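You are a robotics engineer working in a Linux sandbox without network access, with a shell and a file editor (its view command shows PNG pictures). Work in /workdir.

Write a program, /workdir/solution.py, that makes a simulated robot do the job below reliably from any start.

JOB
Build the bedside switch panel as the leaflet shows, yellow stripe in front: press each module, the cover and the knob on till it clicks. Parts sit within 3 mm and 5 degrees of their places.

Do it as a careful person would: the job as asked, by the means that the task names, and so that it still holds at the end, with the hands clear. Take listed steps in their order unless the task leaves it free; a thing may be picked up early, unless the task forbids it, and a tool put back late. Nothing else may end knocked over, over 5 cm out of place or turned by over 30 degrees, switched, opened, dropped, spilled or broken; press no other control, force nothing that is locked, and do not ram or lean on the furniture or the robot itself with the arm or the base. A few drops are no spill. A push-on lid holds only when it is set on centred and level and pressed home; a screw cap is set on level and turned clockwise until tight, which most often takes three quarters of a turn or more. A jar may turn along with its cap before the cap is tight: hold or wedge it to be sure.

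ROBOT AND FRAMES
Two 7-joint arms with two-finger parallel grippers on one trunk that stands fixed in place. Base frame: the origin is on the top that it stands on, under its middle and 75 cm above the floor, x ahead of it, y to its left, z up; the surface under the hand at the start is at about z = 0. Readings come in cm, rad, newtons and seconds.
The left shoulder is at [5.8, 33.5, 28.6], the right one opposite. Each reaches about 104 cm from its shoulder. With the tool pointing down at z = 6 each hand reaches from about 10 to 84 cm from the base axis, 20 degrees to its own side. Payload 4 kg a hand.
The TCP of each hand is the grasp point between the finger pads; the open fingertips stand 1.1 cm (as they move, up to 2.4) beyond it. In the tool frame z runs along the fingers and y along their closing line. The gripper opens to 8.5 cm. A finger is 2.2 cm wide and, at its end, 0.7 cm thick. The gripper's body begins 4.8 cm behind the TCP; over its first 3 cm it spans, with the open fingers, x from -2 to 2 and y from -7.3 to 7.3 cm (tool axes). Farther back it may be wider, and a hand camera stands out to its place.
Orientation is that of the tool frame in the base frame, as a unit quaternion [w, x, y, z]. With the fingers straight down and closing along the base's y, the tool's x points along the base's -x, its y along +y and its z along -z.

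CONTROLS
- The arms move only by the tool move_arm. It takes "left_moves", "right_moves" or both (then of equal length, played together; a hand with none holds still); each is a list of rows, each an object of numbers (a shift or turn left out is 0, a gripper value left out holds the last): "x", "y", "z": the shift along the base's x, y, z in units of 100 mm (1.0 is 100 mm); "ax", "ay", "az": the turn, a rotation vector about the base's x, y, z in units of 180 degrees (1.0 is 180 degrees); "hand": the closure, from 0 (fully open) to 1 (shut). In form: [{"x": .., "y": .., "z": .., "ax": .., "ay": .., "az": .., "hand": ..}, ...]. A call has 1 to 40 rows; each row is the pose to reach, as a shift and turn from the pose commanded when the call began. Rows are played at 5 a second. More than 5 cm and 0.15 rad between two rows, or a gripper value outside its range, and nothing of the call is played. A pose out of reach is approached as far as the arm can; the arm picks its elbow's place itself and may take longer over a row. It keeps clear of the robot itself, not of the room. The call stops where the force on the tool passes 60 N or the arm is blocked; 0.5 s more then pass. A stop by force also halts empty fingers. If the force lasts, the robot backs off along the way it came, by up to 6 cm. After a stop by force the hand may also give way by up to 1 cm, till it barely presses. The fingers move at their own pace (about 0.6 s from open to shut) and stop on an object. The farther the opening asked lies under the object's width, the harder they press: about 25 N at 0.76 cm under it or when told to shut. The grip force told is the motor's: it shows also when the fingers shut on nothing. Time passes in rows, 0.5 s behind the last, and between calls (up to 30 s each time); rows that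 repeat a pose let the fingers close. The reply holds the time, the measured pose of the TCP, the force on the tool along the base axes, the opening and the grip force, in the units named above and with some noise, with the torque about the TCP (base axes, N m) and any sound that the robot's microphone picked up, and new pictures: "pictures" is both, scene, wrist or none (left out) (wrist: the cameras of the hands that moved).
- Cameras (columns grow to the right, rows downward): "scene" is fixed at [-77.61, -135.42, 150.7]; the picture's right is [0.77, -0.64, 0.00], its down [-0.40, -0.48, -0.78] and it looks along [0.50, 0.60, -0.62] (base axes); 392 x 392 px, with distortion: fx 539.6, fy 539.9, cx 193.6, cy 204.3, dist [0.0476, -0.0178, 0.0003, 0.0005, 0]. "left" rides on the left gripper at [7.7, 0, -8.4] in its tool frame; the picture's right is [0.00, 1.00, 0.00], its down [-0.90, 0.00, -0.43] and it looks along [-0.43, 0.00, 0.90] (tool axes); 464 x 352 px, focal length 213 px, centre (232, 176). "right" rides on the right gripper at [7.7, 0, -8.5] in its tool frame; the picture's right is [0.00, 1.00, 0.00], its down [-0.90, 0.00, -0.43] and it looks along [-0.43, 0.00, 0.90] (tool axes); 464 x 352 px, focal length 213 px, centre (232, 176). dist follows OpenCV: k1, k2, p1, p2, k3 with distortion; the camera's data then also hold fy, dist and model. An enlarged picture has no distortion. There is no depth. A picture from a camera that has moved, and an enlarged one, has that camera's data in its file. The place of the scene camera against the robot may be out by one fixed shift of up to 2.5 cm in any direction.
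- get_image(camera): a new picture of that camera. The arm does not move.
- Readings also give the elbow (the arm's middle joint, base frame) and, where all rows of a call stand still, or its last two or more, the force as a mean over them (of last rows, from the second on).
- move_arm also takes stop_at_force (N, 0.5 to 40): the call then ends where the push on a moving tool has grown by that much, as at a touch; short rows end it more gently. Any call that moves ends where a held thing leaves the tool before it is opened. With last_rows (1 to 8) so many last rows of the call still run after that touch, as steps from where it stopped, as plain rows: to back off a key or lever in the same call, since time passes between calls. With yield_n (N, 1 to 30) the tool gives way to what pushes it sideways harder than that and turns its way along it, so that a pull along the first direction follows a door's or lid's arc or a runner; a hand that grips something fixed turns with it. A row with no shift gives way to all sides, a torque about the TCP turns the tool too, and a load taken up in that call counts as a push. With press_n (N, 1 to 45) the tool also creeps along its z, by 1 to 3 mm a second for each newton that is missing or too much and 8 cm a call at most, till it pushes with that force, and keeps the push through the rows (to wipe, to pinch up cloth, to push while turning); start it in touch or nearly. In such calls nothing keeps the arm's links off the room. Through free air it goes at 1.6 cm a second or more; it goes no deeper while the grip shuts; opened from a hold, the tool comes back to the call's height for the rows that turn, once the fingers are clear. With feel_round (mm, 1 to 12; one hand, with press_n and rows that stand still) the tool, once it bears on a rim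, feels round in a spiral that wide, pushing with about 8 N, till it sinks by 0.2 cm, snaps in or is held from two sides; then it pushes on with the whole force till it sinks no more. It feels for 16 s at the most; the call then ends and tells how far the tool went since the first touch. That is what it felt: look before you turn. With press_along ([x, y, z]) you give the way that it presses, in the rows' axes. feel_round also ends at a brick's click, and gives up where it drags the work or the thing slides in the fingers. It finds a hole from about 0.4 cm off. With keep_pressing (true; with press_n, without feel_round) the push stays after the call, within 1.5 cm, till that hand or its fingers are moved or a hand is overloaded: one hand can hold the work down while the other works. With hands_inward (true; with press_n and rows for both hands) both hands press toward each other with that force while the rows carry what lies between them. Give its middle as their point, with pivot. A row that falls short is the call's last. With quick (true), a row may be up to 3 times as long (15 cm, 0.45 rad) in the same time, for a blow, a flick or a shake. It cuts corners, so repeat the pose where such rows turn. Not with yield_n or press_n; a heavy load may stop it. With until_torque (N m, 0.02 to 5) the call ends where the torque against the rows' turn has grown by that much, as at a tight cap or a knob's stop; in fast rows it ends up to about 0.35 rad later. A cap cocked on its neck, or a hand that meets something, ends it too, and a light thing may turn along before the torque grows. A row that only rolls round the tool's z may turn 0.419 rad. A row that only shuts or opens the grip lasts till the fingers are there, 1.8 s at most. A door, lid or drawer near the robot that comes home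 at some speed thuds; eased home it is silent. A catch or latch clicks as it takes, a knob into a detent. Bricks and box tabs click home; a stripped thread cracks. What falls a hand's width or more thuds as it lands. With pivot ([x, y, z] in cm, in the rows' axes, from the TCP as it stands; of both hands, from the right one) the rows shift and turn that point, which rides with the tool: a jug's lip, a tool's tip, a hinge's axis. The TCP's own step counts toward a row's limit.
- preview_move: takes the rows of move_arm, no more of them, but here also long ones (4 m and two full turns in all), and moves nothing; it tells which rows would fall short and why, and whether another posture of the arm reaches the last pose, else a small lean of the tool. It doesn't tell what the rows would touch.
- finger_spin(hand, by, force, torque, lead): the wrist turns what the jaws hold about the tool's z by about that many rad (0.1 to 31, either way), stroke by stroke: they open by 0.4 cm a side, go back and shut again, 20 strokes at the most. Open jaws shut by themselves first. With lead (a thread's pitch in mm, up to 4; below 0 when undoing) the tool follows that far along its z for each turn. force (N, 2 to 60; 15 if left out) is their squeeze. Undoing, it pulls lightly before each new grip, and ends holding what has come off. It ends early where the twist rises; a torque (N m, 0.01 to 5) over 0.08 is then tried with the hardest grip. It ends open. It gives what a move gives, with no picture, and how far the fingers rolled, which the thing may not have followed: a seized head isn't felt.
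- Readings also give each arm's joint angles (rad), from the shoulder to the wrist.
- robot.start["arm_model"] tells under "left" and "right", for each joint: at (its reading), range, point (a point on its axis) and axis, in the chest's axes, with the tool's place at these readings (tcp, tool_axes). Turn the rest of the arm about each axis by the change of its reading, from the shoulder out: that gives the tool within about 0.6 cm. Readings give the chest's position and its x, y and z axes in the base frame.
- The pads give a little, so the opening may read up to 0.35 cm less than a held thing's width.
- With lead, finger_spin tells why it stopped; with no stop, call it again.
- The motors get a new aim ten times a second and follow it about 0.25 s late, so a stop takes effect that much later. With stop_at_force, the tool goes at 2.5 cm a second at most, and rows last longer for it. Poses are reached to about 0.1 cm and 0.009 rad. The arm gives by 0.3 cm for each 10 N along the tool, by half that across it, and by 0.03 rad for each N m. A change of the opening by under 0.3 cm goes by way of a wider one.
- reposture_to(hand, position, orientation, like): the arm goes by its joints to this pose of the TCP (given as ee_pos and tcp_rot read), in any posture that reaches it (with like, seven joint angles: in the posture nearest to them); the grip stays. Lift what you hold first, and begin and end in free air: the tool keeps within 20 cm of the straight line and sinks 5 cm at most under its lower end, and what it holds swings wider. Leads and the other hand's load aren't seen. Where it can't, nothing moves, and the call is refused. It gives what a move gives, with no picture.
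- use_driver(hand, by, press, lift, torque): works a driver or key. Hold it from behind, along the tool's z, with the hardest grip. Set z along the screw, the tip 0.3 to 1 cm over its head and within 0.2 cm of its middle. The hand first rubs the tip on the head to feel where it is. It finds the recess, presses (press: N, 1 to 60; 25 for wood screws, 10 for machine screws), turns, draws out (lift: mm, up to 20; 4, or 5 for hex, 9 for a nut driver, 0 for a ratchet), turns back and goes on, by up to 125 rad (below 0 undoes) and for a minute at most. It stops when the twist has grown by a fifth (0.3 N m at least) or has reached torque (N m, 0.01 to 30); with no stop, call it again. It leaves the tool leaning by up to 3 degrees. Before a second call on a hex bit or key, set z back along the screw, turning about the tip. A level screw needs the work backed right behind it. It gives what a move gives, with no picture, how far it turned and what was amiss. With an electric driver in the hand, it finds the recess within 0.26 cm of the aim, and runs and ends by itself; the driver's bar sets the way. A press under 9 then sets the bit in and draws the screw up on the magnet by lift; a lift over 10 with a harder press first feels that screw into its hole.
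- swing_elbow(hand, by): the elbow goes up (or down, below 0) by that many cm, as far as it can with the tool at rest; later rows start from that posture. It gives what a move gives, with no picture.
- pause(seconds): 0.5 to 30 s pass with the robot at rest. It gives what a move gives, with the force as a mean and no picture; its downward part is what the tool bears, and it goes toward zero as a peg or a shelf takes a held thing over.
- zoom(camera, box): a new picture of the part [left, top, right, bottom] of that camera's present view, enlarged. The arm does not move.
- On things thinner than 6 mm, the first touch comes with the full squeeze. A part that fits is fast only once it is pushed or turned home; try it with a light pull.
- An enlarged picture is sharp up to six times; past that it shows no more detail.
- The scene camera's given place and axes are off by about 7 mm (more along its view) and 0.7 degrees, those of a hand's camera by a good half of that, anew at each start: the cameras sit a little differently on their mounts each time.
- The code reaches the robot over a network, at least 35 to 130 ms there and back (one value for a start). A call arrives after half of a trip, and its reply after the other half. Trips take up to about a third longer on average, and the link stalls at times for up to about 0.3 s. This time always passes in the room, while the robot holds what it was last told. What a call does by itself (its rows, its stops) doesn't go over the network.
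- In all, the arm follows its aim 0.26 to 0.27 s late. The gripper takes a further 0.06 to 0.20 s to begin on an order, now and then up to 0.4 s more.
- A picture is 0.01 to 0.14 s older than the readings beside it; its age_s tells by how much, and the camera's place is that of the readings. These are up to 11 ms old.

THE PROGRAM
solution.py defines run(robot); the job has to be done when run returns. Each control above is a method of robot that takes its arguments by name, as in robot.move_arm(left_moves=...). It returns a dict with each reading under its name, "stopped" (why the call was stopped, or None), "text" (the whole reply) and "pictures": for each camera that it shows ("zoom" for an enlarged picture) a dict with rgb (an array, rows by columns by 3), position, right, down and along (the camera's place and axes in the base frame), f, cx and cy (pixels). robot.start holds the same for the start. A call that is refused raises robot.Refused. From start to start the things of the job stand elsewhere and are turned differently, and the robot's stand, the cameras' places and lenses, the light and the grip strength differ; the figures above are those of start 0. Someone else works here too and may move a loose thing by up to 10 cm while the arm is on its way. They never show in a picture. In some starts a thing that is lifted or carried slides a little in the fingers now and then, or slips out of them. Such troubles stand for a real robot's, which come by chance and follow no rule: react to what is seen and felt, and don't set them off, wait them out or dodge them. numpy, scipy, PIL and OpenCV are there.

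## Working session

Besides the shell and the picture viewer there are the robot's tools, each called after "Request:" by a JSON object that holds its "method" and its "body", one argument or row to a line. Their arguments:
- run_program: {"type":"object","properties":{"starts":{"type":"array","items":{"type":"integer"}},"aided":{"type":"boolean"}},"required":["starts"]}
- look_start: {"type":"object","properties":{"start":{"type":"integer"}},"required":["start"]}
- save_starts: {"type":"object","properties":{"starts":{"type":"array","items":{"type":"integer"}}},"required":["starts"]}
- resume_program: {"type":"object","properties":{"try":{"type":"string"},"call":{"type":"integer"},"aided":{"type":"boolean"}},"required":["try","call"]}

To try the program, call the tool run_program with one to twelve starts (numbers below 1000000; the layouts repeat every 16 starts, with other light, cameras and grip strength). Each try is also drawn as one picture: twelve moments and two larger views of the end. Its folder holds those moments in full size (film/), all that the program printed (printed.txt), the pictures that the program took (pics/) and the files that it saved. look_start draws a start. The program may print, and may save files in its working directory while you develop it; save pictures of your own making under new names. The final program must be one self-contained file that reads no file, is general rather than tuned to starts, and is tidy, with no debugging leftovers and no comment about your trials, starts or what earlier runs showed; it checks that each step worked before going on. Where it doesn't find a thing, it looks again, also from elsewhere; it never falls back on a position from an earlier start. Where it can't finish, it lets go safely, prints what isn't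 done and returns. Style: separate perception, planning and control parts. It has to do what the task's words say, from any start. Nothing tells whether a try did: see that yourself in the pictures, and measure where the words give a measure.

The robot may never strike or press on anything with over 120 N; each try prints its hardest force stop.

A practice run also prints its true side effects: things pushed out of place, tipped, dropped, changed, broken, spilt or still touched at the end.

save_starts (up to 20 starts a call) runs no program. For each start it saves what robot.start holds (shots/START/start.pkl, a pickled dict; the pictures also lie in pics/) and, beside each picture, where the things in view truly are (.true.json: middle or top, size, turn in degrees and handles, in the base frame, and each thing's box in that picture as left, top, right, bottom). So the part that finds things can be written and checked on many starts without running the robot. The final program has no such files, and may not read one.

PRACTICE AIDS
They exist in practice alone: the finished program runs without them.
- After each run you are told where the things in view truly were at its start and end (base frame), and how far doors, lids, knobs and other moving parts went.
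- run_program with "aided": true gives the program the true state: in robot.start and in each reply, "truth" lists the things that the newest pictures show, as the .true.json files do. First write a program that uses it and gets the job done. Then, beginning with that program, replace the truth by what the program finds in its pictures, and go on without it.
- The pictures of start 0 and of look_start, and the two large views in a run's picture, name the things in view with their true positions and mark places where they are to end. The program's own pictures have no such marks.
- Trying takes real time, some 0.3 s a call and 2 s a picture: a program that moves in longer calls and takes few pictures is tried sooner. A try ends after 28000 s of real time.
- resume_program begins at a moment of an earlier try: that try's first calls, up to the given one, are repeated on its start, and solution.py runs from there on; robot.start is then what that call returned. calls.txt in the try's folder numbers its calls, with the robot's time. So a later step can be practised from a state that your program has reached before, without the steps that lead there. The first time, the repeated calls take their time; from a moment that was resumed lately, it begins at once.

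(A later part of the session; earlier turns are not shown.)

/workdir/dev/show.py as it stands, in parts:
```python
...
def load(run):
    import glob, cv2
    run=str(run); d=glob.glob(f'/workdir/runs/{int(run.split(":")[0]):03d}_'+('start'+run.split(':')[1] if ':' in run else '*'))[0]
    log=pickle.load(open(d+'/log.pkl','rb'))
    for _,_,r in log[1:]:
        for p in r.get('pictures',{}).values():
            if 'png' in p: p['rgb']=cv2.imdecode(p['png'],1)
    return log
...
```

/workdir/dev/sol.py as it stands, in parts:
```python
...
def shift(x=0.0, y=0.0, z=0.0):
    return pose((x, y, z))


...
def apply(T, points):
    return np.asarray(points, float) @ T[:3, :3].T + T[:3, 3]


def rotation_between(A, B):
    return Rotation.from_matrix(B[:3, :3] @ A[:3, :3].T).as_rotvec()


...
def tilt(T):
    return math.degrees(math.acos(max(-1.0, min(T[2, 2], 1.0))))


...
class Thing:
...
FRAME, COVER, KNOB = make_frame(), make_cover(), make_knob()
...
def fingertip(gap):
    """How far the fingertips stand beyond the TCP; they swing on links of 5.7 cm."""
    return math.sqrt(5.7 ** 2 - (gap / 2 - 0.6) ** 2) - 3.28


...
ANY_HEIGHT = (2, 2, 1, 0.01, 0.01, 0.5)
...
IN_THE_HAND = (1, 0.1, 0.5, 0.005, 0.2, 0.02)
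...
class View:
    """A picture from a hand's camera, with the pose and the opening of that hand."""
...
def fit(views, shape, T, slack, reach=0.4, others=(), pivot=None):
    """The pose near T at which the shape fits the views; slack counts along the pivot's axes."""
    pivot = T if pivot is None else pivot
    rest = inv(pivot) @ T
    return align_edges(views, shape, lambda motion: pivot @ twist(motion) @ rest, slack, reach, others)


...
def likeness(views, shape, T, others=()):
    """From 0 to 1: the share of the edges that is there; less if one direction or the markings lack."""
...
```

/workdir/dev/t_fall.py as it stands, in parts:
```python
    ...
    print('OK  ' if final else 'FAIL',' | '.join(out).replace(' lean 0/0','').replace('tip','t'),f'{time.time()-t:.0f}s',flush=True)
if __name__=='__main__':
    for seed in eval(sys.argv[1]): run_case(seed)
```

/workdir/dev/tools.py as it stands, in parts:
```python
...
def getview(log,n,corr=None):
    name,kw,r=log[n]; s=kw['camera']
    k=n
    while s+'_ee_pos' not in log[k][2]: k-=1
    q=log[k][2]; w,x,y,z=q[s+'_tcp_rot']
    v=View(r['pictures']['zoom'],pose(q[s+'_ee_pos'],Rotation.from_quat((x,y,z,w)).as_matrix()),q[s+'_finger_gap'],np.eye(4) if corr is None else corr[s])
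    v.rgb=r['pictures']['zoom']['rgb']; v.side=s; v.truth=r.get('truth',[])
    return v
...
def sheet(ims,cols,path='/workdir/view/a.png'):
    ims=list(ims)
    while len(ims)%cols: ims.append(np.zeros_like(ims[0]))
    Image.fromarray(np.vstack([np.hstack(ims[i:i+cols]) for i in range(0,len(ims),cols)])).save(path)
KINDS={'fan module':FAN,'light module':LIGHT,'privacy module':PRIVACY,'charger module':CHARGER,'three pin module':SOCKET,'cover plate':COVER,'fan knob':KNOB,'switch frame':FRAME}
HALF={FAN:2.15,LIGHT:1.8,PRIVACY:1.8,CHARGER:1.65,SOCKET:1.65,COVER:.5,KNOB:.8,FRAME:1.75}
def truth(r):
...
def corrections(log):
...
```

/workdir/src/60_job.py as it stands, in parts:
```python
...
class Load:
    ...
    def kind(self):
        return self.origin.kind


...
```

```bash
cd /workdir; cat runs/015_start6/notes.txt | cut -c1-190
```

```text
[35]   survey -> cover@[ 26.08 -27.01   1.55],90,0,s0.94 fan m@[17.11 22.01  0.8 ],-90,0,s0.93 knob@[ 17.11 -32.05   0.8 ],9,0,s0.93 light@[26.12 18.99  0.8 ],-90,0,s0.93 light@[17.15 32.01 
[35] pick right fan m@[17.11 22.01  0.8 ],-90,0,s0.93 g(w=4.48,c=0.0,lean=0)
[39]    re fan m@[17.14 22.01  0.86],-90,0,s0.93 0.07
[42] SETBACK the fan module is no longer where it was
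[43] search fan m
[45]   search -> cover@[ 26.08 -27.01   1.55],90,0,s0.94 knob@[ 17.11 -32.05   0.8 ],9,0,s0.93 light@[26.12 18.99  0.8 ],-90,0,s0.93 light@[17.02 31.95  0.8 ],-90,0,s0.93 three@[ 17.05 -22.0
[45] pick right fan m@[18.23 27.08  0.8 ],-85,0,s0.85 g(w=4.48,c=0.0,lean=0)
[47]    re fan m@[18.3  27.14  0.88],-85,0,s0.85 0.08
[50]    re fan m@[18.29 27.15  0.9 ],-85,0,s0.85 0.02
[54]   look_at_load -> fan m@[21.14  6.85  6.36],-89,0,s0.91  
[54]    frame frame@[21.18 -0.03  0.  ],-90,0,s0.89
[62]    placed fan m@[-0.02  0.03  0.23],-0,0,s0.97
[62]    frame frame@[21.19 -0.03  0.  ],-90,0,s0.92
[62]    placed fan m@[-0.02  0.02  0.23],-0,0,s0.97
[62] press fan m
[64]      [21.12, 6.62, 7.04] F=[-1.0, -2.7, 8.9] gap=1.98 snap  
[66]   press -> True
[66] pick right light@[26.12 18.99  0.8 ],-90,0,s0.93 g(w=4.48,c=0.0,lean=0)
[68]    re light@[26.13 19.01  0.88],-90,0,s0.93 0.08
[71]    re light@[26.11 19.03  0.88],-90,0,s0.93 0.03
[75]   look_at_load -> light@[21.34  3.29  6.19],-90,1,s0.92  
[75]    frame frame@[21.15 -0.04  0.  ],-90,0,s0.94
[83]    placed light@[-0.03  0.08  0.91],1,1,s0.92
[83]    frame frame@[21.16 -0.04  0.  ],-90,0,s0.92
[83]    placed light@[-0.03  0.08  0.91],1,1,s0.91
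[83] press light
[85]      [21.07, 3.17, 7.26] F=[-2.3, -2.9, 13.8] gap=0.0 snap  
[87]   press -> True
[87] pick right light@[17.02 31.95  0.8 ],-90,0,s0.93 g(w=2.19,c=3.7,lean=12)
[89]    re light@[17.04 31.97  0.83],-90,1,s0.93 0.06
[92]    re light@[17.07 31.95  0.83],-90,1,s0.93 0.05
[96]   look_at_load -> light@[21.13  1.11  6.12],-90,1,s0.85  
[96]    frame frame@[ 2.108e+01 -1.000e-02  0.000e+00],-90,0,s0.92
[103]    placed light@[0.07 0.   1.17],1,1,s0.92
[103]    frame frame@[21.1  -0.04  0.  ],-90,0,s0.88
[103]    placed light@[ 0.05 -0.01  1.17],1,1,s0.92
[103] press light
[105]      [21.05, 0.98, 7.23] F=[-1.4, -2.2, 16.6] gap=0.0 snap  
[107]   press -> True
[107] pick right priva@[26.15 32.    0.8 ],-90,0,s0.75 g(w=4.48,c=0.8,lean=12)
[109]    re priva@[26.15 31.98  0.87],-89,0,s0.75 0.08
[112]    re priva@[26.13 31.99  0.84],-90,0,s0.75 0.04
[116]   look_at_load -> priva@[21.25 -1.02  6.35],-90,0,s0.95  
[116]    frame frame@[2.116e+01 2.000e-02 0.000e+00],-90,0,s0.87
[125]    placed priva@[ 0.01 -0.05  0.88],0,0,s0.96
[125]    frame frame@[ 2.115e+01 -1.000e-02  0.000e+00],-90,0,s0.90
[125]    placed priva@[-0.01 -0.04  0.88],0,0,s0.95
[125] press priva
[127]      [21.19, -1.26, 7.19] F=[2.0, -2.5, 12.2] gap=0.01 snap  
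[129]   press -> True
[129] pick right charg@[26.14 25.49  0.8 ],90,0,s0.90 g(w=4.48,c=0.0,lean=0)
[131]    re charg@[26.16 25.5   0.87],90,0,s0.90 0.07
[134]    re charg@[26.14 25.51  0.85],90,0,s0.90 0.03
[139]   look_at_load -> charg@[21.29 -3.44  6.23],-89,1,s0.97  
[139]    frame frame@[2.106e+01 1.000e-02 0.000e+00],-90,0,s0.92
[147]    placed charg@[0.06 0.02 1.14],-0,0,s0.85
[147]    frame frame@[2.104e+01 2.000e-02 0.000e+00],-90,0,s0.94
[147]    placed charg@[0.06 0.04 1.14],-0,0,s0.85
[147] press charg
[149]      [21.06, -3.39, 7.01] F=[-2.0, -1.4, 10.1] gap=0.02 snap  
[151]   press -> True
[151] pick left three@[ 17.05 -22.07   0.8 ],-90,0,s0.92 g(w=4.48,c=0.0,lean=0)
[155]    re three@[ 17.17 -22.06   0.92],-90,0,s0.92 0.14
[158]    re three@[ 17.14 -22.06   0.88],-90,0,s0.92 0.05
[162]   look_at_load -> three@[21.14 -6.7   6.23],-90,1,s0.92  
[162]    frame frame@[21.21  0.04  0.  ],-90,0,s0.95
[172]    placed three@[0.08 0.02 0.26],0,0,s1.00
[172]    frame frame@[2.12e+01 2.00e-02 0.00e+00],-90,0,s0.92
[172]    placed three@[0.06 0.03 0.26],0,0,s1.00
[172] press three
[174]      [21.14, -6.88, 7.0] F=[-1.2, 0.6, 6.9] gap=0.0 snap  
[176]   press -> True
[176] pick left cover@[ 26.08 -27.01   1.55],90,0,s0.94 g(w=5.90,c=1.4,lean=0)
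[178]    re cover@[ 26.17 -26.97   1.64],90,0,s0.94 0.17
[181]    re cover@[ 26.15 -26.97   1.62],90,0,s0.94 0.05
[185]   look_at_load -> cover@[21.2  -0.03  5.75],90,0,s0.69  
[185]    frame frame@[2.119e+01 2.000e-02 0.000e+00],-90,0,s0.89
[188]   look_at_load -> cover@[ 2.114e+01 -1.000e-02  6.140e+00],91,3,s0.70  
[188]    frame frame@[2.12e+01 2.00e-02 0.00e+00],-90,0,s0.87
[191]   look_at_load -> cover@[21.26  0.1   6.36],90,1,s0.74  
[191]    frame frame@[2.116e+01 2.000e-02 0.000e+00],-90,0,s0.89
[197]      [21.01, -1.56, 5.55] F=[-5.2, 4.5, 12.1] gap=5.92 snap  
[201]    placed cover@[ 0.01  0.02 -0.  ],-0,0,s0.89
[201]    frame frame@[21.19  0.    0.  ],-90,0,s0.91
[201]    placed cover@[ 0.   -0.01 -0.  ],-0,0,s0.89
[201] pick left knob@[ 17.11 -32.05   0.8 ],9,0,s0.93 g(w=2.60,c=1.8,lean=12)
[204]    re knob@[ 17.05 -32.04   0.68],-9,0,s0.93 0.43
[207]    re knob@[ 17.02 -32.01   0.73],1,0,s0.93 0.24
[211]   look_at_load -> knob@[21.24  6.59  6.37],0,0,s0.97  
[211]    frame frame@[ 2.11e+01 -1.00e-02  0.00e+00],-90,0,s0.83
[214]      [21.5, 7.05, 7.35] F=[-2.9, -0.5, 16.0] gap=2.6 snap  
[218]    placed knob@[ 0.01 -0.06 -0.08],-0,1,s0.95
[218]    frame frame@[21.1  0.   0. ],-90,0,s0.80
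[218]    placed knob@[-0.01 -0.03 -0.02],-0,1,s0.95
```

View /workdir/runs/015_start6/film.png

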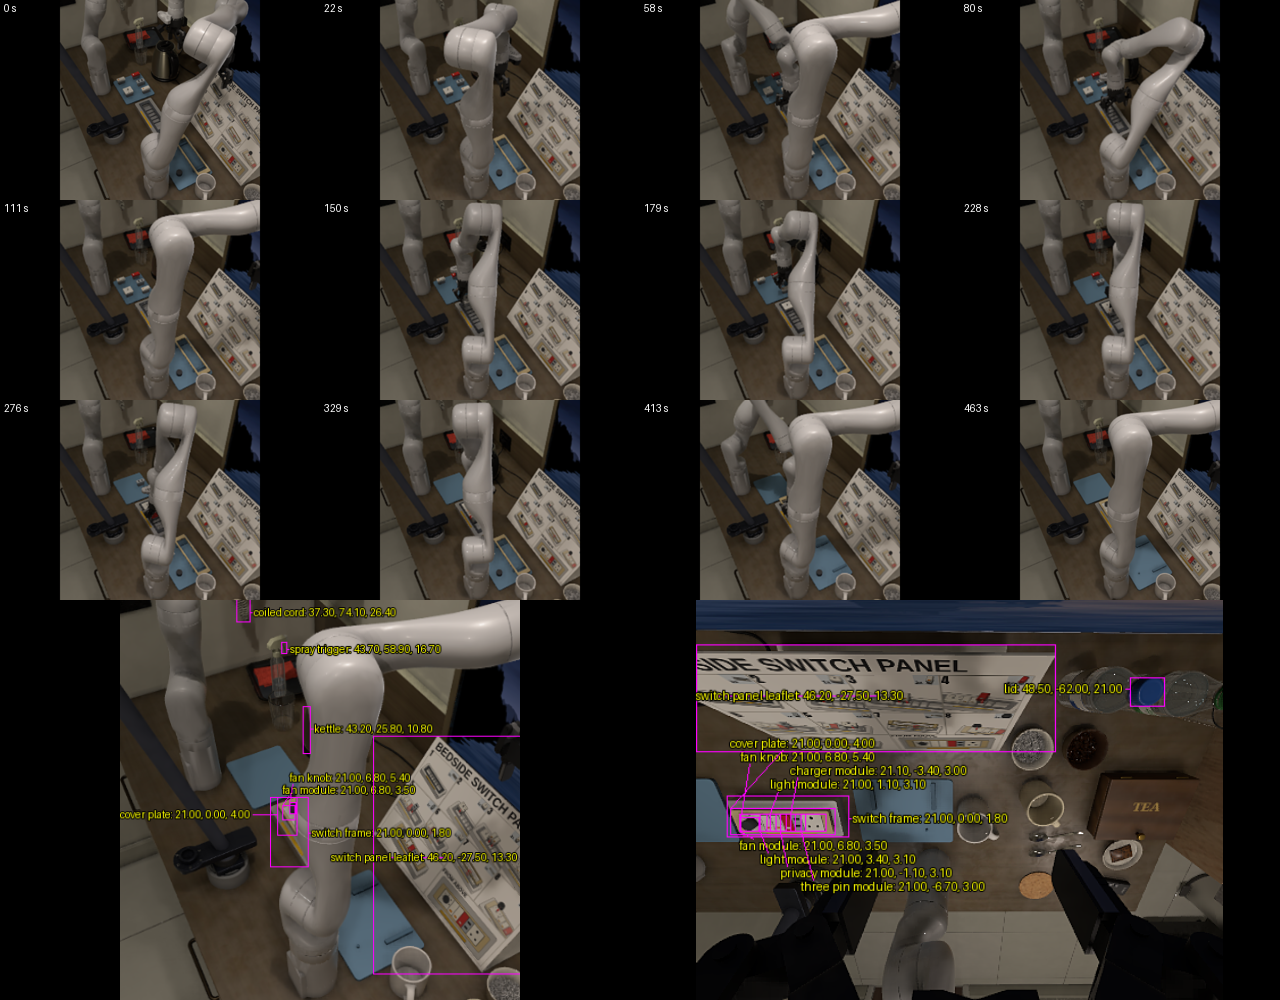

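```bash
cd /workdir/dev; export OMP_NUM_THREADS=1; python3 - <<'E'
from tools import *
log=show.load('15:6')
ims=[]
for n in (131,134,147,178,204,207,211,218,201):
    if log[n][0]!='zoom': print(n,log[n][0]); continue
    ims.append(np.clip(log[n][2]['pictures']['zoom']['rgb']*1.4,0,255).astype(np.uint8))
sheet(ims,3)
E
ls ../view ../runs/002_start0/pics | head -60
```

```text
../runs/002_start0/pics:
000_left.json
000_left.png
000_right.json
000_right.png
000_scene.json
000_scene.png
001_right.json
001_right.png
002_zoom.json
002_zoom.png
003_zoom.json
003_zoom.png
004_zoom.json
004_zoom.png
005_zoom.json
005_zoom.png
007_left.json
007_left.png
009_left.json
009_left.png

../view:
a.png
b.png
c.png
scenes0.png
scenes1.png
scenes2.png
scenes3.png
```

View /workdir/view/a.png

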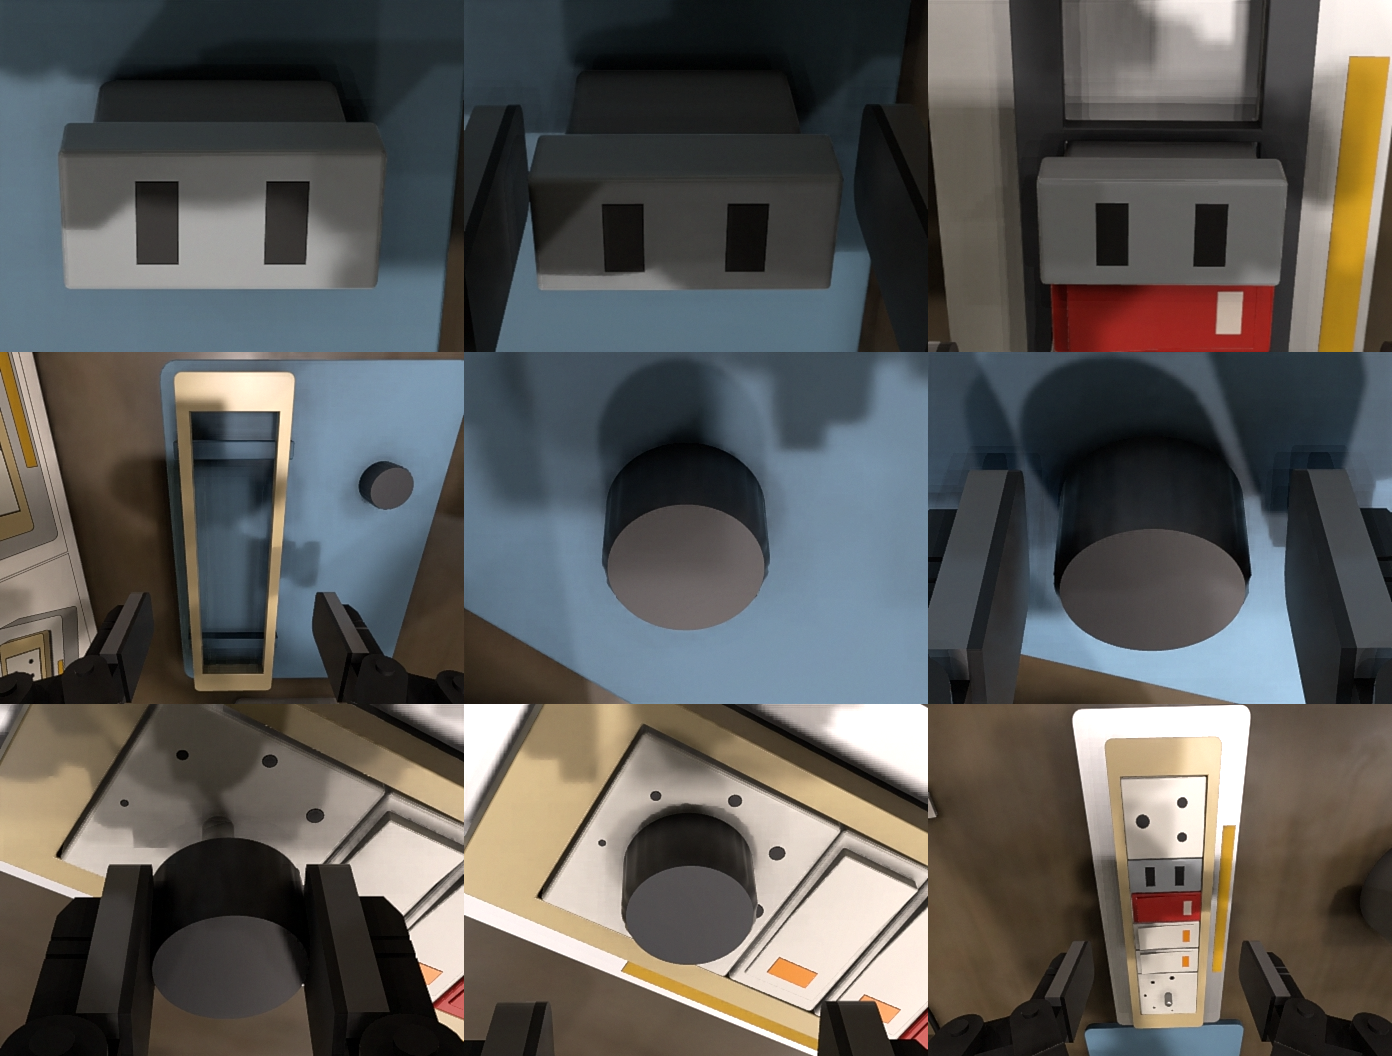

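```bash
cd /workdir/dev; export OMP_NUM_THREADS=1; python3 t_slide.py 15:0 15:1 15:6 15:3; for s in 0 1 3; do echo == $s; grep -v "frame frame\|  re \|press ->" ../runs/015_start$s/notes.txt | cut -c1-130 | awk '!/placed/ || !p {print} {p=/placed/}'; done
```

```text
== 15:0
== 15:1
== 15:6
== 15:3
== 0
[34]   survey -> fan m@[22.05 22.09  0.8 ],-90,0,s0.94 cover@[ 31.03 -26.96   1.57],90,0,s0.94 light@[22.1  32.09  0.8 ],-90,0,s0.
[34] pick right fan m@[22.05 22.09  0.8 ],-90,0,s0.94 g(w=4.48,c=0.0,lean=0)
[38] SETBACK the fan module is no longer where it was
[38] search fan m
[40]   search -> light@[22.01 32.02  0.8 ],-90,0,s0.98 charg@[29.54 24.63  0.8 ],158,0,s0.97 cover@[ 31.03 -26.96   1.57],90,0,s0.
[40] pick right fan m@[22.02 27.56  0.8 ],-95,0,s0.89 g(w=4.48,c=0.0,lean=0)
[49]   look_at_load -> fan m@[24.81  6.25  5.93],-91,1,s0.95  
[59]    placed fan m@[-0.02  0.02  0.24],-0,0,s0.98
[59] press fan m
[61]      [24.79, 6.44, 7.02] F=[-0.5, -1.2, 4.5] gap=1.95 snap  
[63] pick left light@[31.05 19.05  0.8 ],-90,0,s0.91 g(w=4.48,c=0.0,lean=0)
[73]   look_at_load -> light@[24.79  3.4   6.31],-91,1,s0.87  
[81]    placed light@[ 0.03 -0.08  0.96],1,1,s0.92
[81] press light
[83]      [24.79, 3.02, 7.19] F=[1.0, 1.4, 11.3] gap=0.0 snap  
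[85] pick right light@[22.01 32.02  0.8 ],-90,0,s0.98 g(w=4.48,c=0.8,lean=12)
[96]   look_at_load -> light@[24.73  1.32  6.46],-91,0,s0.94  
[106]    placed light@[-0.01  0.01  0.81],0,0,s0.94
[106] press light
[108]      [24.75, 0.85, 7.25] F=[-2.1, -4.5, 13.8] gap=0.01 snap  
[110] pick right priva@[29.41 31.07  0.8 ],-52,0,s0.88 g(w=4.48,c=0.0,lean=0)
[119]   look_at_load -> priva@[24.45 -1.49  5.99],-91,0,s0.92  
[129]    placed priva@[-0.04  0.    0.95],-0,0,s0.98
[129] press priva
[131]      [24.62, -1.42, 7.2] F=[-1.7, -4.0, 13.2] gap=0.0 snap  
[133] pick right charg@[29.54 24.63  0.8 ],158,0,s0.97 g(w=4.48,c=0.0,lean=0)
[142]   look_at_load -> charg@[24.6  -3.66  6.34],-91,0,s0.92  
[150]    placed charg@[-0.06  0.03  1.02],-0,0,s1.00
[150] press charg
[152]      [24.53, -3.77, 6.98] F=[0.6, -1.9, 12.0] gap=0.0 snap  
[154] pick left three@[ 22.   -21.98   0.8 ],-90,0,s0.93 g(w=4.48,c=0.0,lean=0)
[165]   look_at_load -> three@[24.66 -7.04  6.07],-91,2,s0.97  
[175]    placed three@[ 0.07 -0.04  0.26],-0,0,s0.98
[175] press three
[177]      [24.59, -7.08, 7.0] F=[0.5, -0.4, 6.2] gap=0.0 snap  
[179] pick right cover@[ 31.03 -26.96   1.57],90,0,s0.94 g(w=5.90,c=1.4,lean=0)
[189]   look_at_load -> cover@[24.52 -0.41  5.82],88,1,s0.69  
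[192]   look_at_load -> cover@[24.68 -0.18  6.27],89,1,s0.70  
[196]      [24.63, 1.48, 5.59] F=[-3.4, -0.8, 6.1] gap=5.93 snap  
[200]    placed cover@[-0.02  0.03 -0.03],0,0,s0.88
[200] pick left knob@[ 22.03 -31.98   0.8 ],-2,0,s0.90 g(w=2.60,c=1.4,lean=0)
[211]   look_at_load -> knob@[24.75  6.53  6.1 ],-1,2,s0.75  
[215]      [24.8, 6.46, 7.51] F=[1.2, -0.7, 0.4] gap=2.57 snap the force on the tool changed by as much as w 
[219]    placed knob@[ 0.   -0.02 -0.02],-0,0,s0.93
== 1
[33]   survey -> fan m@[17.92 33.03  0.8 ],-167,0,s0.96 knob@[ 16.97 -22.01   0.8 ],-17,0,s0.95 charg@[25.87 35.58  0.8 ],90,0,s0.
[33] pick right fan m@[17.92 33.03  0.8 ],-167,0,s0.96 g(w=4.48,c=0.0,lean=0)
[36]      [18.64, 31.25, 11.96] F=[-0.5, 0.1, -0.2] gap=5.51   REACH
[36] SETBACK the right arm was stopped on its way
[36] pick right fan m@[17.92 33.03  0.8 ],-167,0,s0.96 g(w=4.44,c=1.5,lean=22)
[38] SETBACK the fan module is no longer where it was
[38] search fan m
[42]   search -> light@[16.94 42.12  0.8 ],-91,0,s0.98 fan m@[16.06 30.61  0.8 ],-168,0,s0.95 knob@[ 16.97 -22.01   0.8 ],-17,0,s0
[42] pick right fan m@[16.06 30.61  0.8 ],-168,0,s0.95 g(w=4.48,c=0.0,lean=12)
[53]   look_at_load -> fan m@[18.5  15.67  6.03],-84,0,s0.93  
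[63]    placed fan m@[-0.08 -0.02  0.21],0,0,s0.96
[63] press fan m
[65]      [18.62, 15.44, 7.02] F=[-0.2, -1.3, 8.9] gap=1.96 snap  
[67] pick right light@[25.81 29.08  0.8 ],-90,0,s0.89 g(w=4.48,c=0.0,lean=0)
[76]   look_at_load -> light@[18.98 12.09  6.62],-85,3,s0.77  
[86]    placed light@[ 0.04 -0.05  1.14],0,1,s0.94
[86] press light
[89]      [18.83, 12.23, 7.12] F=[-1.8, -1.4, 25.0] gap=0.0 snap  
[90] pick left light@[16.94 42.12  0.8 ],-91,0,s0.98 g(w=2.19,c=1.5,lean=32)
[98] set_down 
[101]   look_at_load -> light@[25.57 27.35  3.66],180,0,s0.96  
[103]      [25.93, 26.78, 4.55] F=[0.3, 0.6, 1.1] gap=2.2   the force on the tool changed by as much as  
[105] search light
[107]   search -> knob@[ 16.97 -22.01   0.8 ],-17,0,s0.95 charg@[25.96 35.59  0.8 ],90,0,s0.95 cover@[ 25.95 -16.94   1.58],90,0,s
[107] pick right light@[25.83 27.19  0.8 ],179,0,s0.92 g(w=4.48,c=0.0,lean=0)
[118]   look_at_load -> light@[19.11 10.1   6.23],-84,2,s0.94  
[126]    placed light@[0.04 0.01 0.96],-0,0,s0.94
[126] press light
[128]      [19.13, 9.9, 7.22] F=[0.3, -0.6, 9.9] gap=0.0 snap  
[130] pick right priva@[25.92 42.07  0.8 ],-90,0,s0.84 g(w=4.48,c=0.8,lean=22)
[139]   look_at_load -> priva@[19.24  7.68  6.45],-84,1,s0.91  
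[149]    placed priva@[-0.07  0.1   2.06],0,1,s0.88
[149] press priva
[151]      [19.29, 7.64, 7.19] F=[-0.1, -0.6, 10.6] gap=0.01 snap  
[153] pick right charg@[25.96 35.59  0.8 ],90,0,s0.95 g(w=4.48,c=0.8,lean=12)
[162]   look_at_load -> charg@[19.45  5.28  6.36],96,0,s0.95  
[172]    placed charg@[ 0.04 -0.11  1.06],-0,1,s0.92
[172] press charg
[174]      [19.68, 5.32, 7.1] F=[2.4, -3.3, 11.2] gap=0.0 snap  
[176] pick left three@[ 16.89 -12.     0.8 ],-90,0,s0.92 g(w=4.48,c=0.0,lean=0)
[187]   look_at_load -> three@[19.66  2.02  6.18],-85,0,s0.94  
[195]    placed three@[ 0.08 -0.01  0.28],0,0,s0.98
[195] press three
[197]      [19.73, 2.14, 7.0] F=[-2.6, 1.4, 10.4] gap=0.0 snap  
[199] pick right cover@[ 25.95 -16.94   1.58],90,0,s0.93 g(w=5.90,c=1.4,lean=0)
[209]   look_at_load -> cover@[19.03  8.61  6.45],95,1,s0.85  
[217]    placed cover@[-0.02 -0.    0.12],0,0,s0.84
[217] press cover
[219]      [18.33, 18.88, 6.9] F=[-1.3, -0.3, 2.4] gap=0.01  : the force on the tool changed by as much as 
[222]      [20.02, -0.96, 7.0] F=[-0.3, 0.8, 1.8] gap=0.01  : the force on the tool changed by as much as 
[231]    placed cover@[-0.    0.01  0.17],-0,0,s0.88
[231]   look_at_place -> cover@[19.16  8.85  3.67],-85,0,s0.88
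[231] pick left knob@[ 16.97 -22.01   0.8 ],-17,0,s0.95 g(w=2.60,c=1.8,lean=12)
[242]   look_at_load -> knob@[18.49 15.68  6.45],-24,0,s0.72  
[247]      [18.65, 15.53, 7.46] F=[2.9, -1.2, 0.4] gap=2.56 snap  
[251]    placed knob@[-0.03 -0.03 -0.08],0,1,s0.94
== 3
[32]   survey -> light@[31.04 29.18  0.8 ],-89,0,s0.97 cover@[ 30.95 -16.88   1.6 ],90,0,s0.94 priva@[29.4  41.38  0.8 ],-63,0,s0.
[37]      [23.82, 5.63, 5.41] F=[-0.3, -0.1, 0.4] gap=5.92   the force on the tool changed by as much as  
[37] SETBACK the fingers met something at the frame
[40] SETBACK the frame has moved
[54] pick right fan m@[21.99 32.09  0.8 ],-89,0,s0.93 g(w=4.48,c=0.0,lean=0)
[65]   look_at_load -> fan m@[25.02 16.71  6.24],-89,0,s0.97  
[75]    placed fan m@[-0.07 -0.    0.24],0,0,s0.99
[75] press fan m
[77]      [24.98, 16.59, 7.03] F=[0.3, -0.5, 6.1] gap=1.97 snap  
[79] pick right light@[31.04 29.18  0.8 ],-89,0,s0.97 g(w=4.48,c=0.0,lean=0)
[88]   look_at_load -> light@[25.23 13.36  6.18],-90,1,s0.94  
[96]    placed light@[-0.04  0.03  1.1 ],0,0,s0.93
[96] press light
[98]      [25.07, 13.31, 7.17] F=[0.4, -3.5, 10.7] gap=0.0 snap  
[100] pick right light@[21.89 42.09  0.8 ],-89,0,s0.88 g(w=4.48,c=0.8,lean=22)
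[109]   look_at_load -> light@[25.14 11.18  6.59],-90,4,s0.86  
[112]   look_at_load -> light@[25.01 10.95  6.4 ],-90,4,s0.80  
[115]   look_at_load -> light@[24.86 10.94  5.36],-89,1,s0.90  
[118]   look_at_load -> light@[25.11 11.61  6.92],-90,8,s0.89  
[121]   look_at_load -> light@[24.98 11.1   6.35],-90,2,s0.91  
[130]    placed light@[ 0.07 -0.02  1.01],-0,1,s0.95
[130] press light
[133]      [24.92, 11.23, 7.11] F=[-3.7, -7.5, 28.9] gap=0.01 snap  
[134] pick left priva@[29.4  41.38  0.8 ],-63,0,s0.93 g(w=4.48,c=0.0,lean=0)
[145]   look_at_load -> priva@[24.9   9.11  6.17],-90,1,s0.94  
[153]    placed priva@[0.02 0.03 0.91],0,1,s0.91
[153] press priva
[155]      [25.03, 8.74, 7.17] F=[-0.6, 1.1, 11.2] gap=0.0 snap  
[156]      [25.05, 8.75, 7.18] F=[-1.5, 1.0, 3.7] gap=0.0  the force on the tool changed by as much as w 
[157] pick left charg@[30.97 35.67  0.8 ],91,0,s0.89 g(w=4.48,c=0.0,lean=0)
[168]   look_at_load -> charg@[25.04  7.11  6.31],-90,0,s0.95  
[178]    placed charg@[-0.01 -0.12  0.96],-1,2,s0.94
[178] press charg
[180]      [25.1, 6.54, 7.04] F=[1.9, 1.6, 11.8] gap=0.0 snap  
[182] pick left three@[ 21.88 -11.94   0.8 ],-89,0,s0.89 g(w=4.48,c=0.0,lean=0)
[192]   look_at_load -> three@[24.81  3.65  5.87],-89,0,s0.94  
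[195]   look_at_load -> three@[24.94  3.32  6.33],-89,0,s0.93  
[202]    placed three@[ 0.08 -0.01  0.28],-0,0,s1.00
[202] press three
[204]      [24.96, 3.08, 7.0] F=[-1.7, 2.7, 10.1] gap=0.02 snap  
[206] pick right cover@[ 30.95 -16.88   1.6 ],90,0,s0.94 g(w=5.90,c=1.4,lean=0)
[216]   look_at_load -> cover@[24.71 10.17  5.99],90,3,s0.73  
[219]   look_at_load -> cover@[25.08 10.09  6.27],90,1,s0.70  
[225]      [24.98, 11.57, 5.52] F=[-4.4, -4.1, 9.0] gap=5.92 snap  
[229]    placed cover@[ 0.01 -0.01  0.01],0,0,s0.90
[229] pick left knob@[ 21.96 -21.94   0.8 ],3,0,s0.90 g(w=2.60,c=1.4,lean=0)
[240]   look_at_load -> knob@[25.46 16.88  6.78],-0,1,s0.79  
[243]   look_at_load -> knob@[24.86 16.76  6.27],0,0,s0.74  
[252]    placed knob@[ 0.02 -0.01  0.18],-0,0,s0.87
[252] press knob
[254]      [25.04, 16.57, 8.6] F=[0.4, 0.5, 2.0] gap=0.04 snap  the force on the tool changed by as much as  
```

```bash
cd /workdir/dev; export OMP_NUM_THREADS=1; python3 show.py 15:1 209 224 | cut -c1-200; echo; python3 show.py 15:6 191 199| cut -c1-200;  python3 show.py 15:0 192 198| cut -c1-200; python3 show.py 15:3 219 227| cut -c1-200; python3 - <<'E'
from tools import *
log=show.load('15:1')
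for n in (209,217,227,231,251):
    print(n,[(t['name'],t['centre'],t['yaw'],t['tilt']) for t in log[n][2].get('truth',[]) if t['name'] in('cover plate','switch frame')])
log=show.load('15:3')
for n in (105,108,109,112,115,118,121):
    print(n,log[n][0],[(t['centre'],t['yaw'],t['tilt']) for t in log[n][2].get('truth',[]) if t['name'] in('light module',)])
E
```

```text
209 zoom right f 214.8 
210 move_ r 4  470.9 [19.14, 10.56, 6.87] F [-0.4, -0.5, -1.2] gap 5.95 36.3  
211 move_ r 3  472.1 [19.06, 10.48, 6.97] F [-0.3, -0.5, -0.2] gap 5.95 36.4  
212 move_ r 14 {'stop_at_force': 9} 475.5 [19.05, 10.58, 5.62] F [-2.5, -0.6, 1.7] gap 5.95 36.9  
213 move_ r 3 {'stop_at_force': 17} 476.8 [19.05, 10.58, 5.62] F [-3.9, -0.6, 2.5] gap 5.95 37.0  
214 move_ r 1  478.2 [19.06, 10.57, 5.62] F [-0.1, -0.1, -0.4] gap 6.88 0.1  
215 move_ r 7  480.2 [19.05, 10.54, 12.45] F [-0.1, 0.8, -0.1] gap 6.88 0.1  
216 zoom right f 213.0 
217 zoom right f 278.5 
218 move_ r 9  484.6 [18.12, 18.66, 9.08] F [-0.2, -0.5, 0.6] gap 0.01 29.0  
219 move_ r 24 {'stop_at_force': 24} 490.1 [18.33, 18.88, 6.9] F [-1.3, -0.3, 2.4] gap 0.01 28.8  stopped in row 24 (right hand): the force on the tool changed by as mu
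220 move_ r 6  491.9 [18.31, 18.98, 11.93] F [0.3, -0.6, -0.2] gap 0.01 28.3  
221 move_ r 12  495.0 [20.37, -1.17, 8.97] F [-0.4, 0.3, 0.6] gap 0.01 29.2  
222 move_ r 24 {'stop_at_force': 24} 499.8 [20.02, -0.96, 7.0] F [-0.3, 0.8, 1.8] gap 0.01 29.0  stopped in row 21 (right hand): the force on the tool changed by as mu
223 move_ r 6  501.6 [20.08, -0.98, 11.99] F [0.3, 0.1, 0.0] gap 0.01 28.3  
224 move_ r 24  507.6 [17.98, 11.08, 14.85] F [0.0, 0.2, 0.3] gap 8.49 0.1  

191 zoom left f 239.9 
192 move_ l 4  413.0 [21.06, -1.58, 7.44] F [0.0, -0.3, -0.6] gap 5.92 31.0  
193 move_ l 3  414.2 [21.16, -1.63, 7.54] F [-0.5, -0.4, -0.5] gap 5.92 30.9  
194 move_ l 3  415.4 [21.16, -1.57, 7.45] F [0.1, 0.8, -0.2] gap 5.92 31.5  
195 move_ l 3  416.6 [21.16, -1.58, 7.44] F [0.8, 0.6, -0.3] gap 5.92 32.3  
196 move_ l 13 {'stop_at_force': 9} 419.8 [21.08, -1.66, 6.6] F [-1.5, -0.1, 7.1] gap 5.92 32.0  
197 move_ l 13 {'stop_at_force': 17} 423.0 [21.01, -1.56, 5.55] F [-5.2, 4.5, 12.1] gap 5.92 32.1 snap 
198 move_ l 1  424.6 [21.01, -1.55, 5.54] F [-0.6, -0.7, 0.4] gap 6.88 0.0  
199 move_ l 7  426.6 [21.14, -1.92, 11.99] F [0.1, 0.0, -0.2] gap 6.88 0.0  
192 zoom right f 221.7 
193 move_ r 4  421.7 [24.78, 1.46, 7.38] F [0.0, 0.3, -0.9] gap 5.93 25.0  
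194 move_ r 3  422.9 [24.72, 1.38, 7.5] F [-0.4, -0.4, -0.7] gap 5.93 24.5  
195 move_ r 14 {'stop_at_force': 9} 426.2 [24.62, 1.47, 6.11] F [-2.4, -1.3, -0.4] gap 5.93 24.7  
196 move_ r 9 {'stop_at_force': 17} 428.6 [24.63, 1.48, 5.59] F [-3.4, -0.8, 6.1] gap 5.93 24.3 snap 
197 move_ r 1  430.0 [24.63, 1.48, 5.58] F [-0.6, 0.8, 0.7] gap 6.92 0.1  
198 move_ r 7  432.0 [24.63, 1.45, 12.26] F [0.9, 0.3, 0.3] gap 6.92 0.1  
219 zoom right f 213.0 
220 move_ r 4  456.5 [25.03, 11.7, 7.14] F [-0.1, 0.2, -0.7] gap 5.92 33.5  
221 move_ r 3  457.7 [25.04, 11.55, 7.22] F [-0.1, -0.6, -0.9] gap 5.92 33.6  
222 move_ r 3  458.9 [25.09, 11.63, 7.18] F [-0.4, -0.4, -0.7] gap 5.92 33.5  
223 move_ r 3  460.1 [25.01, 11.61, 7.12] F [-0.4, 0.0, -1.2] gap 5.92 33.2  
224 move_ r 13 {'stop_at_force': 9} 463.2 [24.98, 11.57, 5.97] F [-2.5, -0.9, 0.2] gap 5.92 33.8  
225 move_ r 10 {'stop_at_force': 17} 465.9 [24.98, 11.57, 5.52] F [-4.4, -4.1, 9.0] gap 5.92 33.6 snap 
226 move_ r 1  467.8 [24.98, 11.56, 5.51] F [0.5, 0.5, 0.6] gap 6.86 0.0  
227 move_ r 7  469.8 [24.97, 11.72, 11.94] F [0.9, -0.1, -0.9] gap 6.86 0.1  
209 [('switch frame', [19.2, 8.8, 1.8], -85.0, 0), ('cover plate', [19.0, 8.5, 6.9], -86.0, 0)]
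217 [('switch frame', [19.2, 8.8, 1.8], -85.0, 0), ('cover plate', [19.2, 8.8, 4.1], -85.0, 0)]
227 [('switch frame', [19.2, 8.8, 1.8], -85.0, 0), ('cover plate', [19.2, 8.8, 4.1], -85.0, 0)]
231 [('switch frame', [19.2, 8.8, 1.8], -85.0, 0), ('cover plate', [19.2, 8.8, 4.1], -85.0, 0)]
251 [('switch frame', [19.2, 8.8, 1.8], -85.0, 0), ('cover plate', [19.2, 8.8, 4.1], -85.0, 0)]
105 zoom [([25.0, 13.4, 3.1], -90.0, 0), ([22.0, 42.0, 2.6], -90.0, 0)]
108 zoom [([25.0, 13.4, 3.1], -90.0, 0), ([25.1, 11.2, 8.1], -90.0, 1)]
109 zoom [([25.0, 13.4, 3.1], -90.0, 0), ([25.1, 11.2, 8.1], -90.0, 1)]
112 zoom [([25.0, 13.4, 3.1], -90.0, 0), ([24.9, 11.0, 7.7], -90.0, 3)]
115 zoom [([25.0, 13.4, 3.1], -90.0, 0), ([24.9, 11.1, 7.6], -90.0, 7)]
118 zoom [([25.0, 13.4, 3.1], -90.0, 0), ([25.1, 11.3, 8.7], -90.0, 8)]
121 zoom [([25.0, 13.4, 3.1], -90.0, 0), ([24.9, 11.1, 8.1], -90.0, 0)]
```

```bash
cd /workdir/dev; export OMP_NUM_THREADS=1; cat > mk_held.py <<'E'
# collects the in-hand views of logged runs, with the hold at the grip and the truth
from tools import *
import pickle
out=[]
for run in sys.argv[2:]:
    log=show.load(run); corr,F=corrections(log); cur={}; lastz={}
    for n,(name,kw,r) in enumerate(log):
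        if name=='zoom':
            s=kw['camera']; lastz[s]=n
            if s in cur and cur[s] and log[n-1][0]=='zoom' and log[n-1][1]['camera']==s:
                V=[getview(log,k,corr) for k in (n-1,n)]; kind,hold=cur[s]; T=V[0].tool@inv(hold)
                tt=[t for t in truth(r) if t.kind is kind and norm(t.c-T[:3,3])<5]
                if tt: out.append(dict(run=run,n=n,kind=kind.name,hold=hold,views=[(v.rgb,{k:log[m][2]['pictures']['zoom'][k] for k in('right','down','along','position','f','cx','cy')},v.tool,v.gap,v.correction) for v,m in zip(V,(n-1,n))],c=tt[0].c,tilt=tt[0].tilt))
        elif name=='move_arm':
            s='left' if 'left_moves' in kw else 'right'
            if r[s+'_grip_force']>15 and r[s+'_finger_gap']>1.5:
                if s not in cur:
                    v=getview(log,lastz[s],corr); tt=[t for t in truth(v.truth) if t.kind is not FRAME and norm(t.c-v.tool[:3,3])<4.2]
                    tt=sorted(tt,key=lambda t:norm(t.c-v.tool[:3,3])); cur[s]=None
                    if tt and tt[0].tilt<2:
                        k=tt[0].kind; T=fit([v],k.shape,tt[0].pose,ANY_HEIGHT,0.3); h=inv(inv(T)@v.tool)
                        h[1,3]=0; cur[s]=(k,inv(h))
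            else: cur.pop(s,None)
print(len(out)); pickle.dump(out,open(sys.argv[1],'wb'))
E
(python3 mk_held.py h1.pkl 15:0 15:1 15:6 15:3 & python3 mk_held.py h2.pkl 12:12 12:6 11:6 11:0 10:10 10:12 10:6 10:0 ; wait)
cat > t_held.py <<'E'
from tools import *
import pickle
def cases(files):
    for f in files:
        for d in pickle.load(open(f,'rb')):
            V=[]
            for rgb,p,tool,gap,corr in d['views']:
                v=View(dict(p,rgb=rgb),tool,gap,corr); v.rgb=rgb; V.append(v)
            k=KINDS[d['kind']]; yield d,V,Thing(k,V[0].tool@inv(d['hold']))
def rel(V,held,T):
    tool=V[0].tool; k=held.kind
    d=inv(tool)[:3,:3]@(apply(T,HALF[k]*Z)-apply(held.pose,HALF[k]*Z)); a=np.degrees(inv(tool)[:3,:3]@rotation_between(held.pose,T))
    return f'x{d[0]:+.2f} z{d[2]:+.2f} a{a[1]:+3.0f}'
if __name__=='__main__':
  for d,V,held in cases(sys.argv[1:]):
    k=held.kind; tool=V[0].tool; td=inv(tool)[:3,:3]@(d['c']-apply(held.pose,HALF[k]*Z)); pivot=tool@shift(z=fingertip(V[0].gap)-.4)
    o=[f"{d['run']:5}{d['n']:4} {k.name[:4]} L{(180-tilt(tool))*np.sign(tool[2,0]):+3.0f} true x{td[0]:+.1f} z{td[2]:+.1f} t{d['tilt']}/{tilt(held.pose):.0f}"]
    for sl in ((1,.1,0,0,0,.02),(1,.1,1,0,0,.02),IN_THE_HAND):
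        T=fit(V,k.shape,held.pose,sl,.3,pivot=pivot); o.append(rel(V,held,T)+f' s{likeness(V,k.shape,T):.2f}')
    print(' | '.join(o).replace(' a +0','').replace(' a -0','').replace('0.','.').replace(' z+.00','').replace(' z-.00',''),flush=True)
E
(python3 t_held.py h1.pkl > o1.txt & python3 t_held.py h2.pkl > o2.txt; wait); cat o1.txt; wc -l o2.txt
```

```text
43
47
15:0   49 fan  L -0 true x+.0 z+.1 t1/1 | x+.03 s.95 | x-.02 z+.06 s.93 | x-.02 z+.06 s.94
15:0   73 ligh L +0 true x+.2 z-.3 t1/1 | x-.07 s.80 | x+.22 z-.28 s.86 | x+.17 z-.23 a +2 s.93
15:0   96 ligh L+12 true x+.7 z+5.4 t0/1 | x+.02 s.93 | x-.01 z+.04 s.94 | x-.00 z+.04 s.94
15:0  119 priv L -0 true x+.1 z+.0 t0/0 | x+.13 s.93 | x+.10 z+.04 s.92 | x+.10 z+.04 s.91
15:0  142 char L -0 true x-.1 z+.1 t1/0 | x-.02 s.91 | x-.05 z+.03 s.90 | x-.04 z+.02 s.91
15:0  165 thre L -0 true x+.0 z+.1 t1/1 | x+.01 s.90 | x-.00 z+.03 s.87 | x+.01 z-.01 a -1 s.95
6 o2.txtTraceback (most recent call last):
  File "/workdir/dev/t_held.py", line 15, in <module>
    for d,V,held in cases(sys.argv[1:]):
                    ~~~~~^^^^^^^^^^^^^^
  File "/workdir/dev/t_held.py", line 9, in cases
    k=KINDS[d['kind']]; yield d,V,Thing(k,V[0].tool@inv(d['hold']))
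      ~~~~~^^^^^^^^^^^
KeyError: 'cover'
Traceback (most recent call last):
  File "/workdir/dev/t_held.py", line 15, in <module>
    for d,V,held in cases(sys.argv[1:]):
                    ~~~~~^^^^^^^^^^^^^^
  File "/workdir/dev/t_held.py", line 9, in cases
    k=KINDS[d['kind']]; yield d,V,Thing(k,V[0].tool@inv(d['hold']))
      ~~~~~^^^^^^^^^^^
KeyError: 'cover'
```

```bash
cd /workdir/dev; export OMP_NUM_THREADS=1; sed -i "s/k=KINDS\[d\['kind'\]\]/k={k.name:k for k in KINDS.values()}[d['kind']]/" t_held.py; sed -i 's/if tt: out.append/tt.sort(key=lambda t:norm(t.c-apply(T,HALF[kind]*Z)))\n                if tt: out.append/' mk_held.py; (python3 mk_held.py h1.pkl 15:0 15:1 15:6 15:3 & python3 mk_held.py h2.pkl 12:12 12:6 11:6 11:0 10:10 10:12 10:6 10:0 ; wait); (python3 t_held.py h1.pkl > o1.txt & python3 t_held.py h2.pkl > o2.txt; wait); cat o1.txt | sed 's/ true//; s/  */ /g'
```

```text
43
47
15:0 49 fan L -0 x+.0 z+.1 t1/1 | x+.03 s.95 | x-.02 z+.06 s.93 | x-.02 z+.06 s.94
15:0 73 ligh L +0 x+.2 z-.3 t1/1 | x-.07 s.80 | x+.22 z-.28 s.86 | x+.17 z-.23 a +2 s.93
15:0 96 ligh L+12 x-.0 z+.1 t1/1 | x+.02 s.93 | x-.01 z+.04 s.94 | x-.00 z+.04 s.94
15:0 119 priv L -0 x+.1 z+.0 t0/0 | x+.13 s.93 | x+.10 z+.04 s.92 | x+.10 z+.04 s.91
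15:0 142 char L -0 x-.1 z+.1 t1/0 | x-.02 s.91 | x-.05 z+.03 s.90 | x-.04 z+.02 s.91
15:0 165 thre L -0 x+.0 z+.1 t1/1 | x+.01 s.90 | x-.00 z+.03 s.87 | x+.01 z-.01 a -1 s.95
15:0 189 cove L -0 x-.0 z-.0 t0/0 | x-.01 s.73 | x-.01 z+.03 s.73 | x-.00 z+.20 a +2 s.65
15:0 192 cove L +1 x+.0 z+.0 t1/1 | x-.02 s.70 | x-.01 z+.05 s.67 | x-.02 z+.23 a +3 s.70
15:0 211 knob L -0 x+.0 z-.1 t1/0 | x+.04 s.59 | x+.12 z-.09 s.60 | x+.14 z-.13 a +2 s.78
15:1 53 fan L-12 x+.0 z+.1 t0/0 | x+.12 s.92 | x+.09 z+.04 s.92 | x+.10 z+.03 s.93
15:1 76 ligh L +0 x-.1 z+.1 t0/0 | x+.07 s.79 | x+.19 z-.21 s.70 | x+.32 z-.32 a +2 s.69
15:1 101 ligh L-32 x+.1 z-.0 t0/0 | x-.07 s.98 | x+.02 z-.12 s.94 | x-.02 z-.01 a +1 s.95
15:1 118 ligh L +0 x+.0 z+.1 t1/0 | x+.13 s.82 | x+.10 z+.04 s.82 | x+.10 z+.04 s.85
15:1 139 priv L+22 x-.1 z+.0 t0/0 | x+.01 s.92 | x-.01 z+.02 s.92 | x+.01 a -1 s.91
15:1 162 char L+12 x-.1 z+.2 t0/0 | x+.08 s.94 | x+.01 z+.08 s.96 | x+.02 z+.07 s.95
15:1 187 thre L -0 x+.1 z+.0 t1/1 | x-.06 s.93 | x-.06 z+.01 s.93 | x-.04 z-.02 s.94
15:1 209 cove L +0 x-.1 z-.0 t0/0 | x+.00 s.83 | x+.01 z+.04 s.74 | x+.01 z-.05 a -1 s.82
15:1 242 knob L-12 x+.2 z-.0 t2/0 | x+.06 s.53 | x+.09 z-.04 s.53 | x+.10 z-.05 s.53
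15:6 54 fan L -0 x+.0 z+.2 t0/0 | x-.00 s.92 | x-.03 z+.03 s.91 | x-.04 z+.04 s.91
15:6 75 ligh L +0 x-.1 z+.1 t0/0 | x+.00 s.89 | x+.04 z-.04 s.83 | x+.01 z+.01 a +1 s.92
15:6 96 ligh L-12 x-.0 z+.0 t2/0 | x-.04 s.84 | x-.07 z+.03 s.81 | x-.04 s.82
15:6 116 priv L+12 x+.1 z+.0 t0/1 | x+.07 s.86 | x+.10 z-.04 s.89 | x+.10 z-.05 a -1 s.94
15:6 139 char L +0 x-.0 z+.1 t1/1 | x+.04 s.94 | x+.00 z+.05 s.96 | x-.00 z+.05 s.98
15:6 162 thre L -0 x-.1 z+.1 t1/1 | x-.08 s.92 | x-.09 z+.01 s.92 | x-.09 z+.01 s.92
15:6 185 cove L -0 x+.1 z+.0 t0/0 | x+.09 s.85 | x+.14 z+.35 s.69 | x+.10 z+.31 a +3 s.54
15:6 188 cove L -0 x+.1 z+.0 t0/0 | x+.07 s.45 | x+.07 z-.01 s.45 | x+.11 z+.40 a +4 s.56
15:6 191 cove L -3 x+.1 z+.1 t3/3 | x+.08 s.36 | x+.06 z-.18 s.53 | x+.09 z+.16 a +3 s.54
15:6 211 knob L-12 x-.1 z-.1 t2/0 | x-.00 s.95 | x+.05 z-.08 s.97 | x+.07 z-.09 s.98
15:3 65 fan L -0 x-.1 z+.1 t1/1 | x+.07 s.97 | x+.06 z+.02 s.97 | x+.06 z+.02 s.97
15:3 88 ligh L -0 x-.1 z+.1 t0/1 | x-.00 s.93 | x-.00 s.93 | x-.01 s.94
15:3 109 ligh L+22 x-.1 z+.0 t1/0 | x-.01 s.94 | x+.02 z-.04 s.92 | x-.09 z+.02 a -2 s.86
15:3 112 ligh L+25 x-.2 z+.1 t3/3 | x+.00 s.86 | x-.03 z+.04 s.86 | x-.11 z+.07 a -2 s.86
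15:3 115 ligh L+29 x-.2 z+.1 t7/7 | x-.00 s.89 | x-.03 z+.04 s.89 | x-.03 z+.04 s.89
15:3 118 ligh L+31 x-.1 z+.0 t8/8 | x+.01 s.89 | x-.04 z+.07 s.88 | x-.04 z+.06 s.89
15:3 121 ligh L+23 x-.1 z+.0 t0/0 | x+.03 s.88 | x+.07 z-.05 s.87 | x-.03 z-.01 a -2 s.90
15:3 145 priv L +0 x-.1 z+.1 t0/1 | x+.04 s.95 | x+.04 s.95 | x+.04 z+.01 a +1 s.94
15:3 168 char L -0 x+.2 z+.1 t0/0 | x-.11 s.49 | x-.16 z+.06 s.48 | x-.18 z+.07 s.48
15:3 192 thre L -0 x+.1 z+.1 t1/0 | x+.00 s.92 | x-.02 z+.04 s.94 | x-.02 z+.03 s.94
15:3 195 thre L +1 x+.1 z+.1 t0/0 | x-.02 s.89 | x-.05 z+.04 s.92 | x-.05 z+.04 s.93
15:3 216 cove L +0 x-.2 z+.0 t1/0 | x-.07 s.75 | x-.10 z-.14 s.73 | x-.13 z+.11 a +3 s.73
15:3 219 cove L -3 x-.2 z+.0 t3/3 | x-.02 s.79 | x-.03 z-.04 s.84 | x-.02 z-.10 s.86
15:3 240 knob L +0 x+.2 z-.1 t0/0 | x-.04 s.72 | x+.09 z-.14 s.82 | x+.12 z-.18 a +2 s.83
15:3 243 knob L -1 x+.3 z-.1 t1/1 | x-.02 s.62 | x+.05 z-.08 s.75 | x+.14 z-.19 a +2 s.73
```

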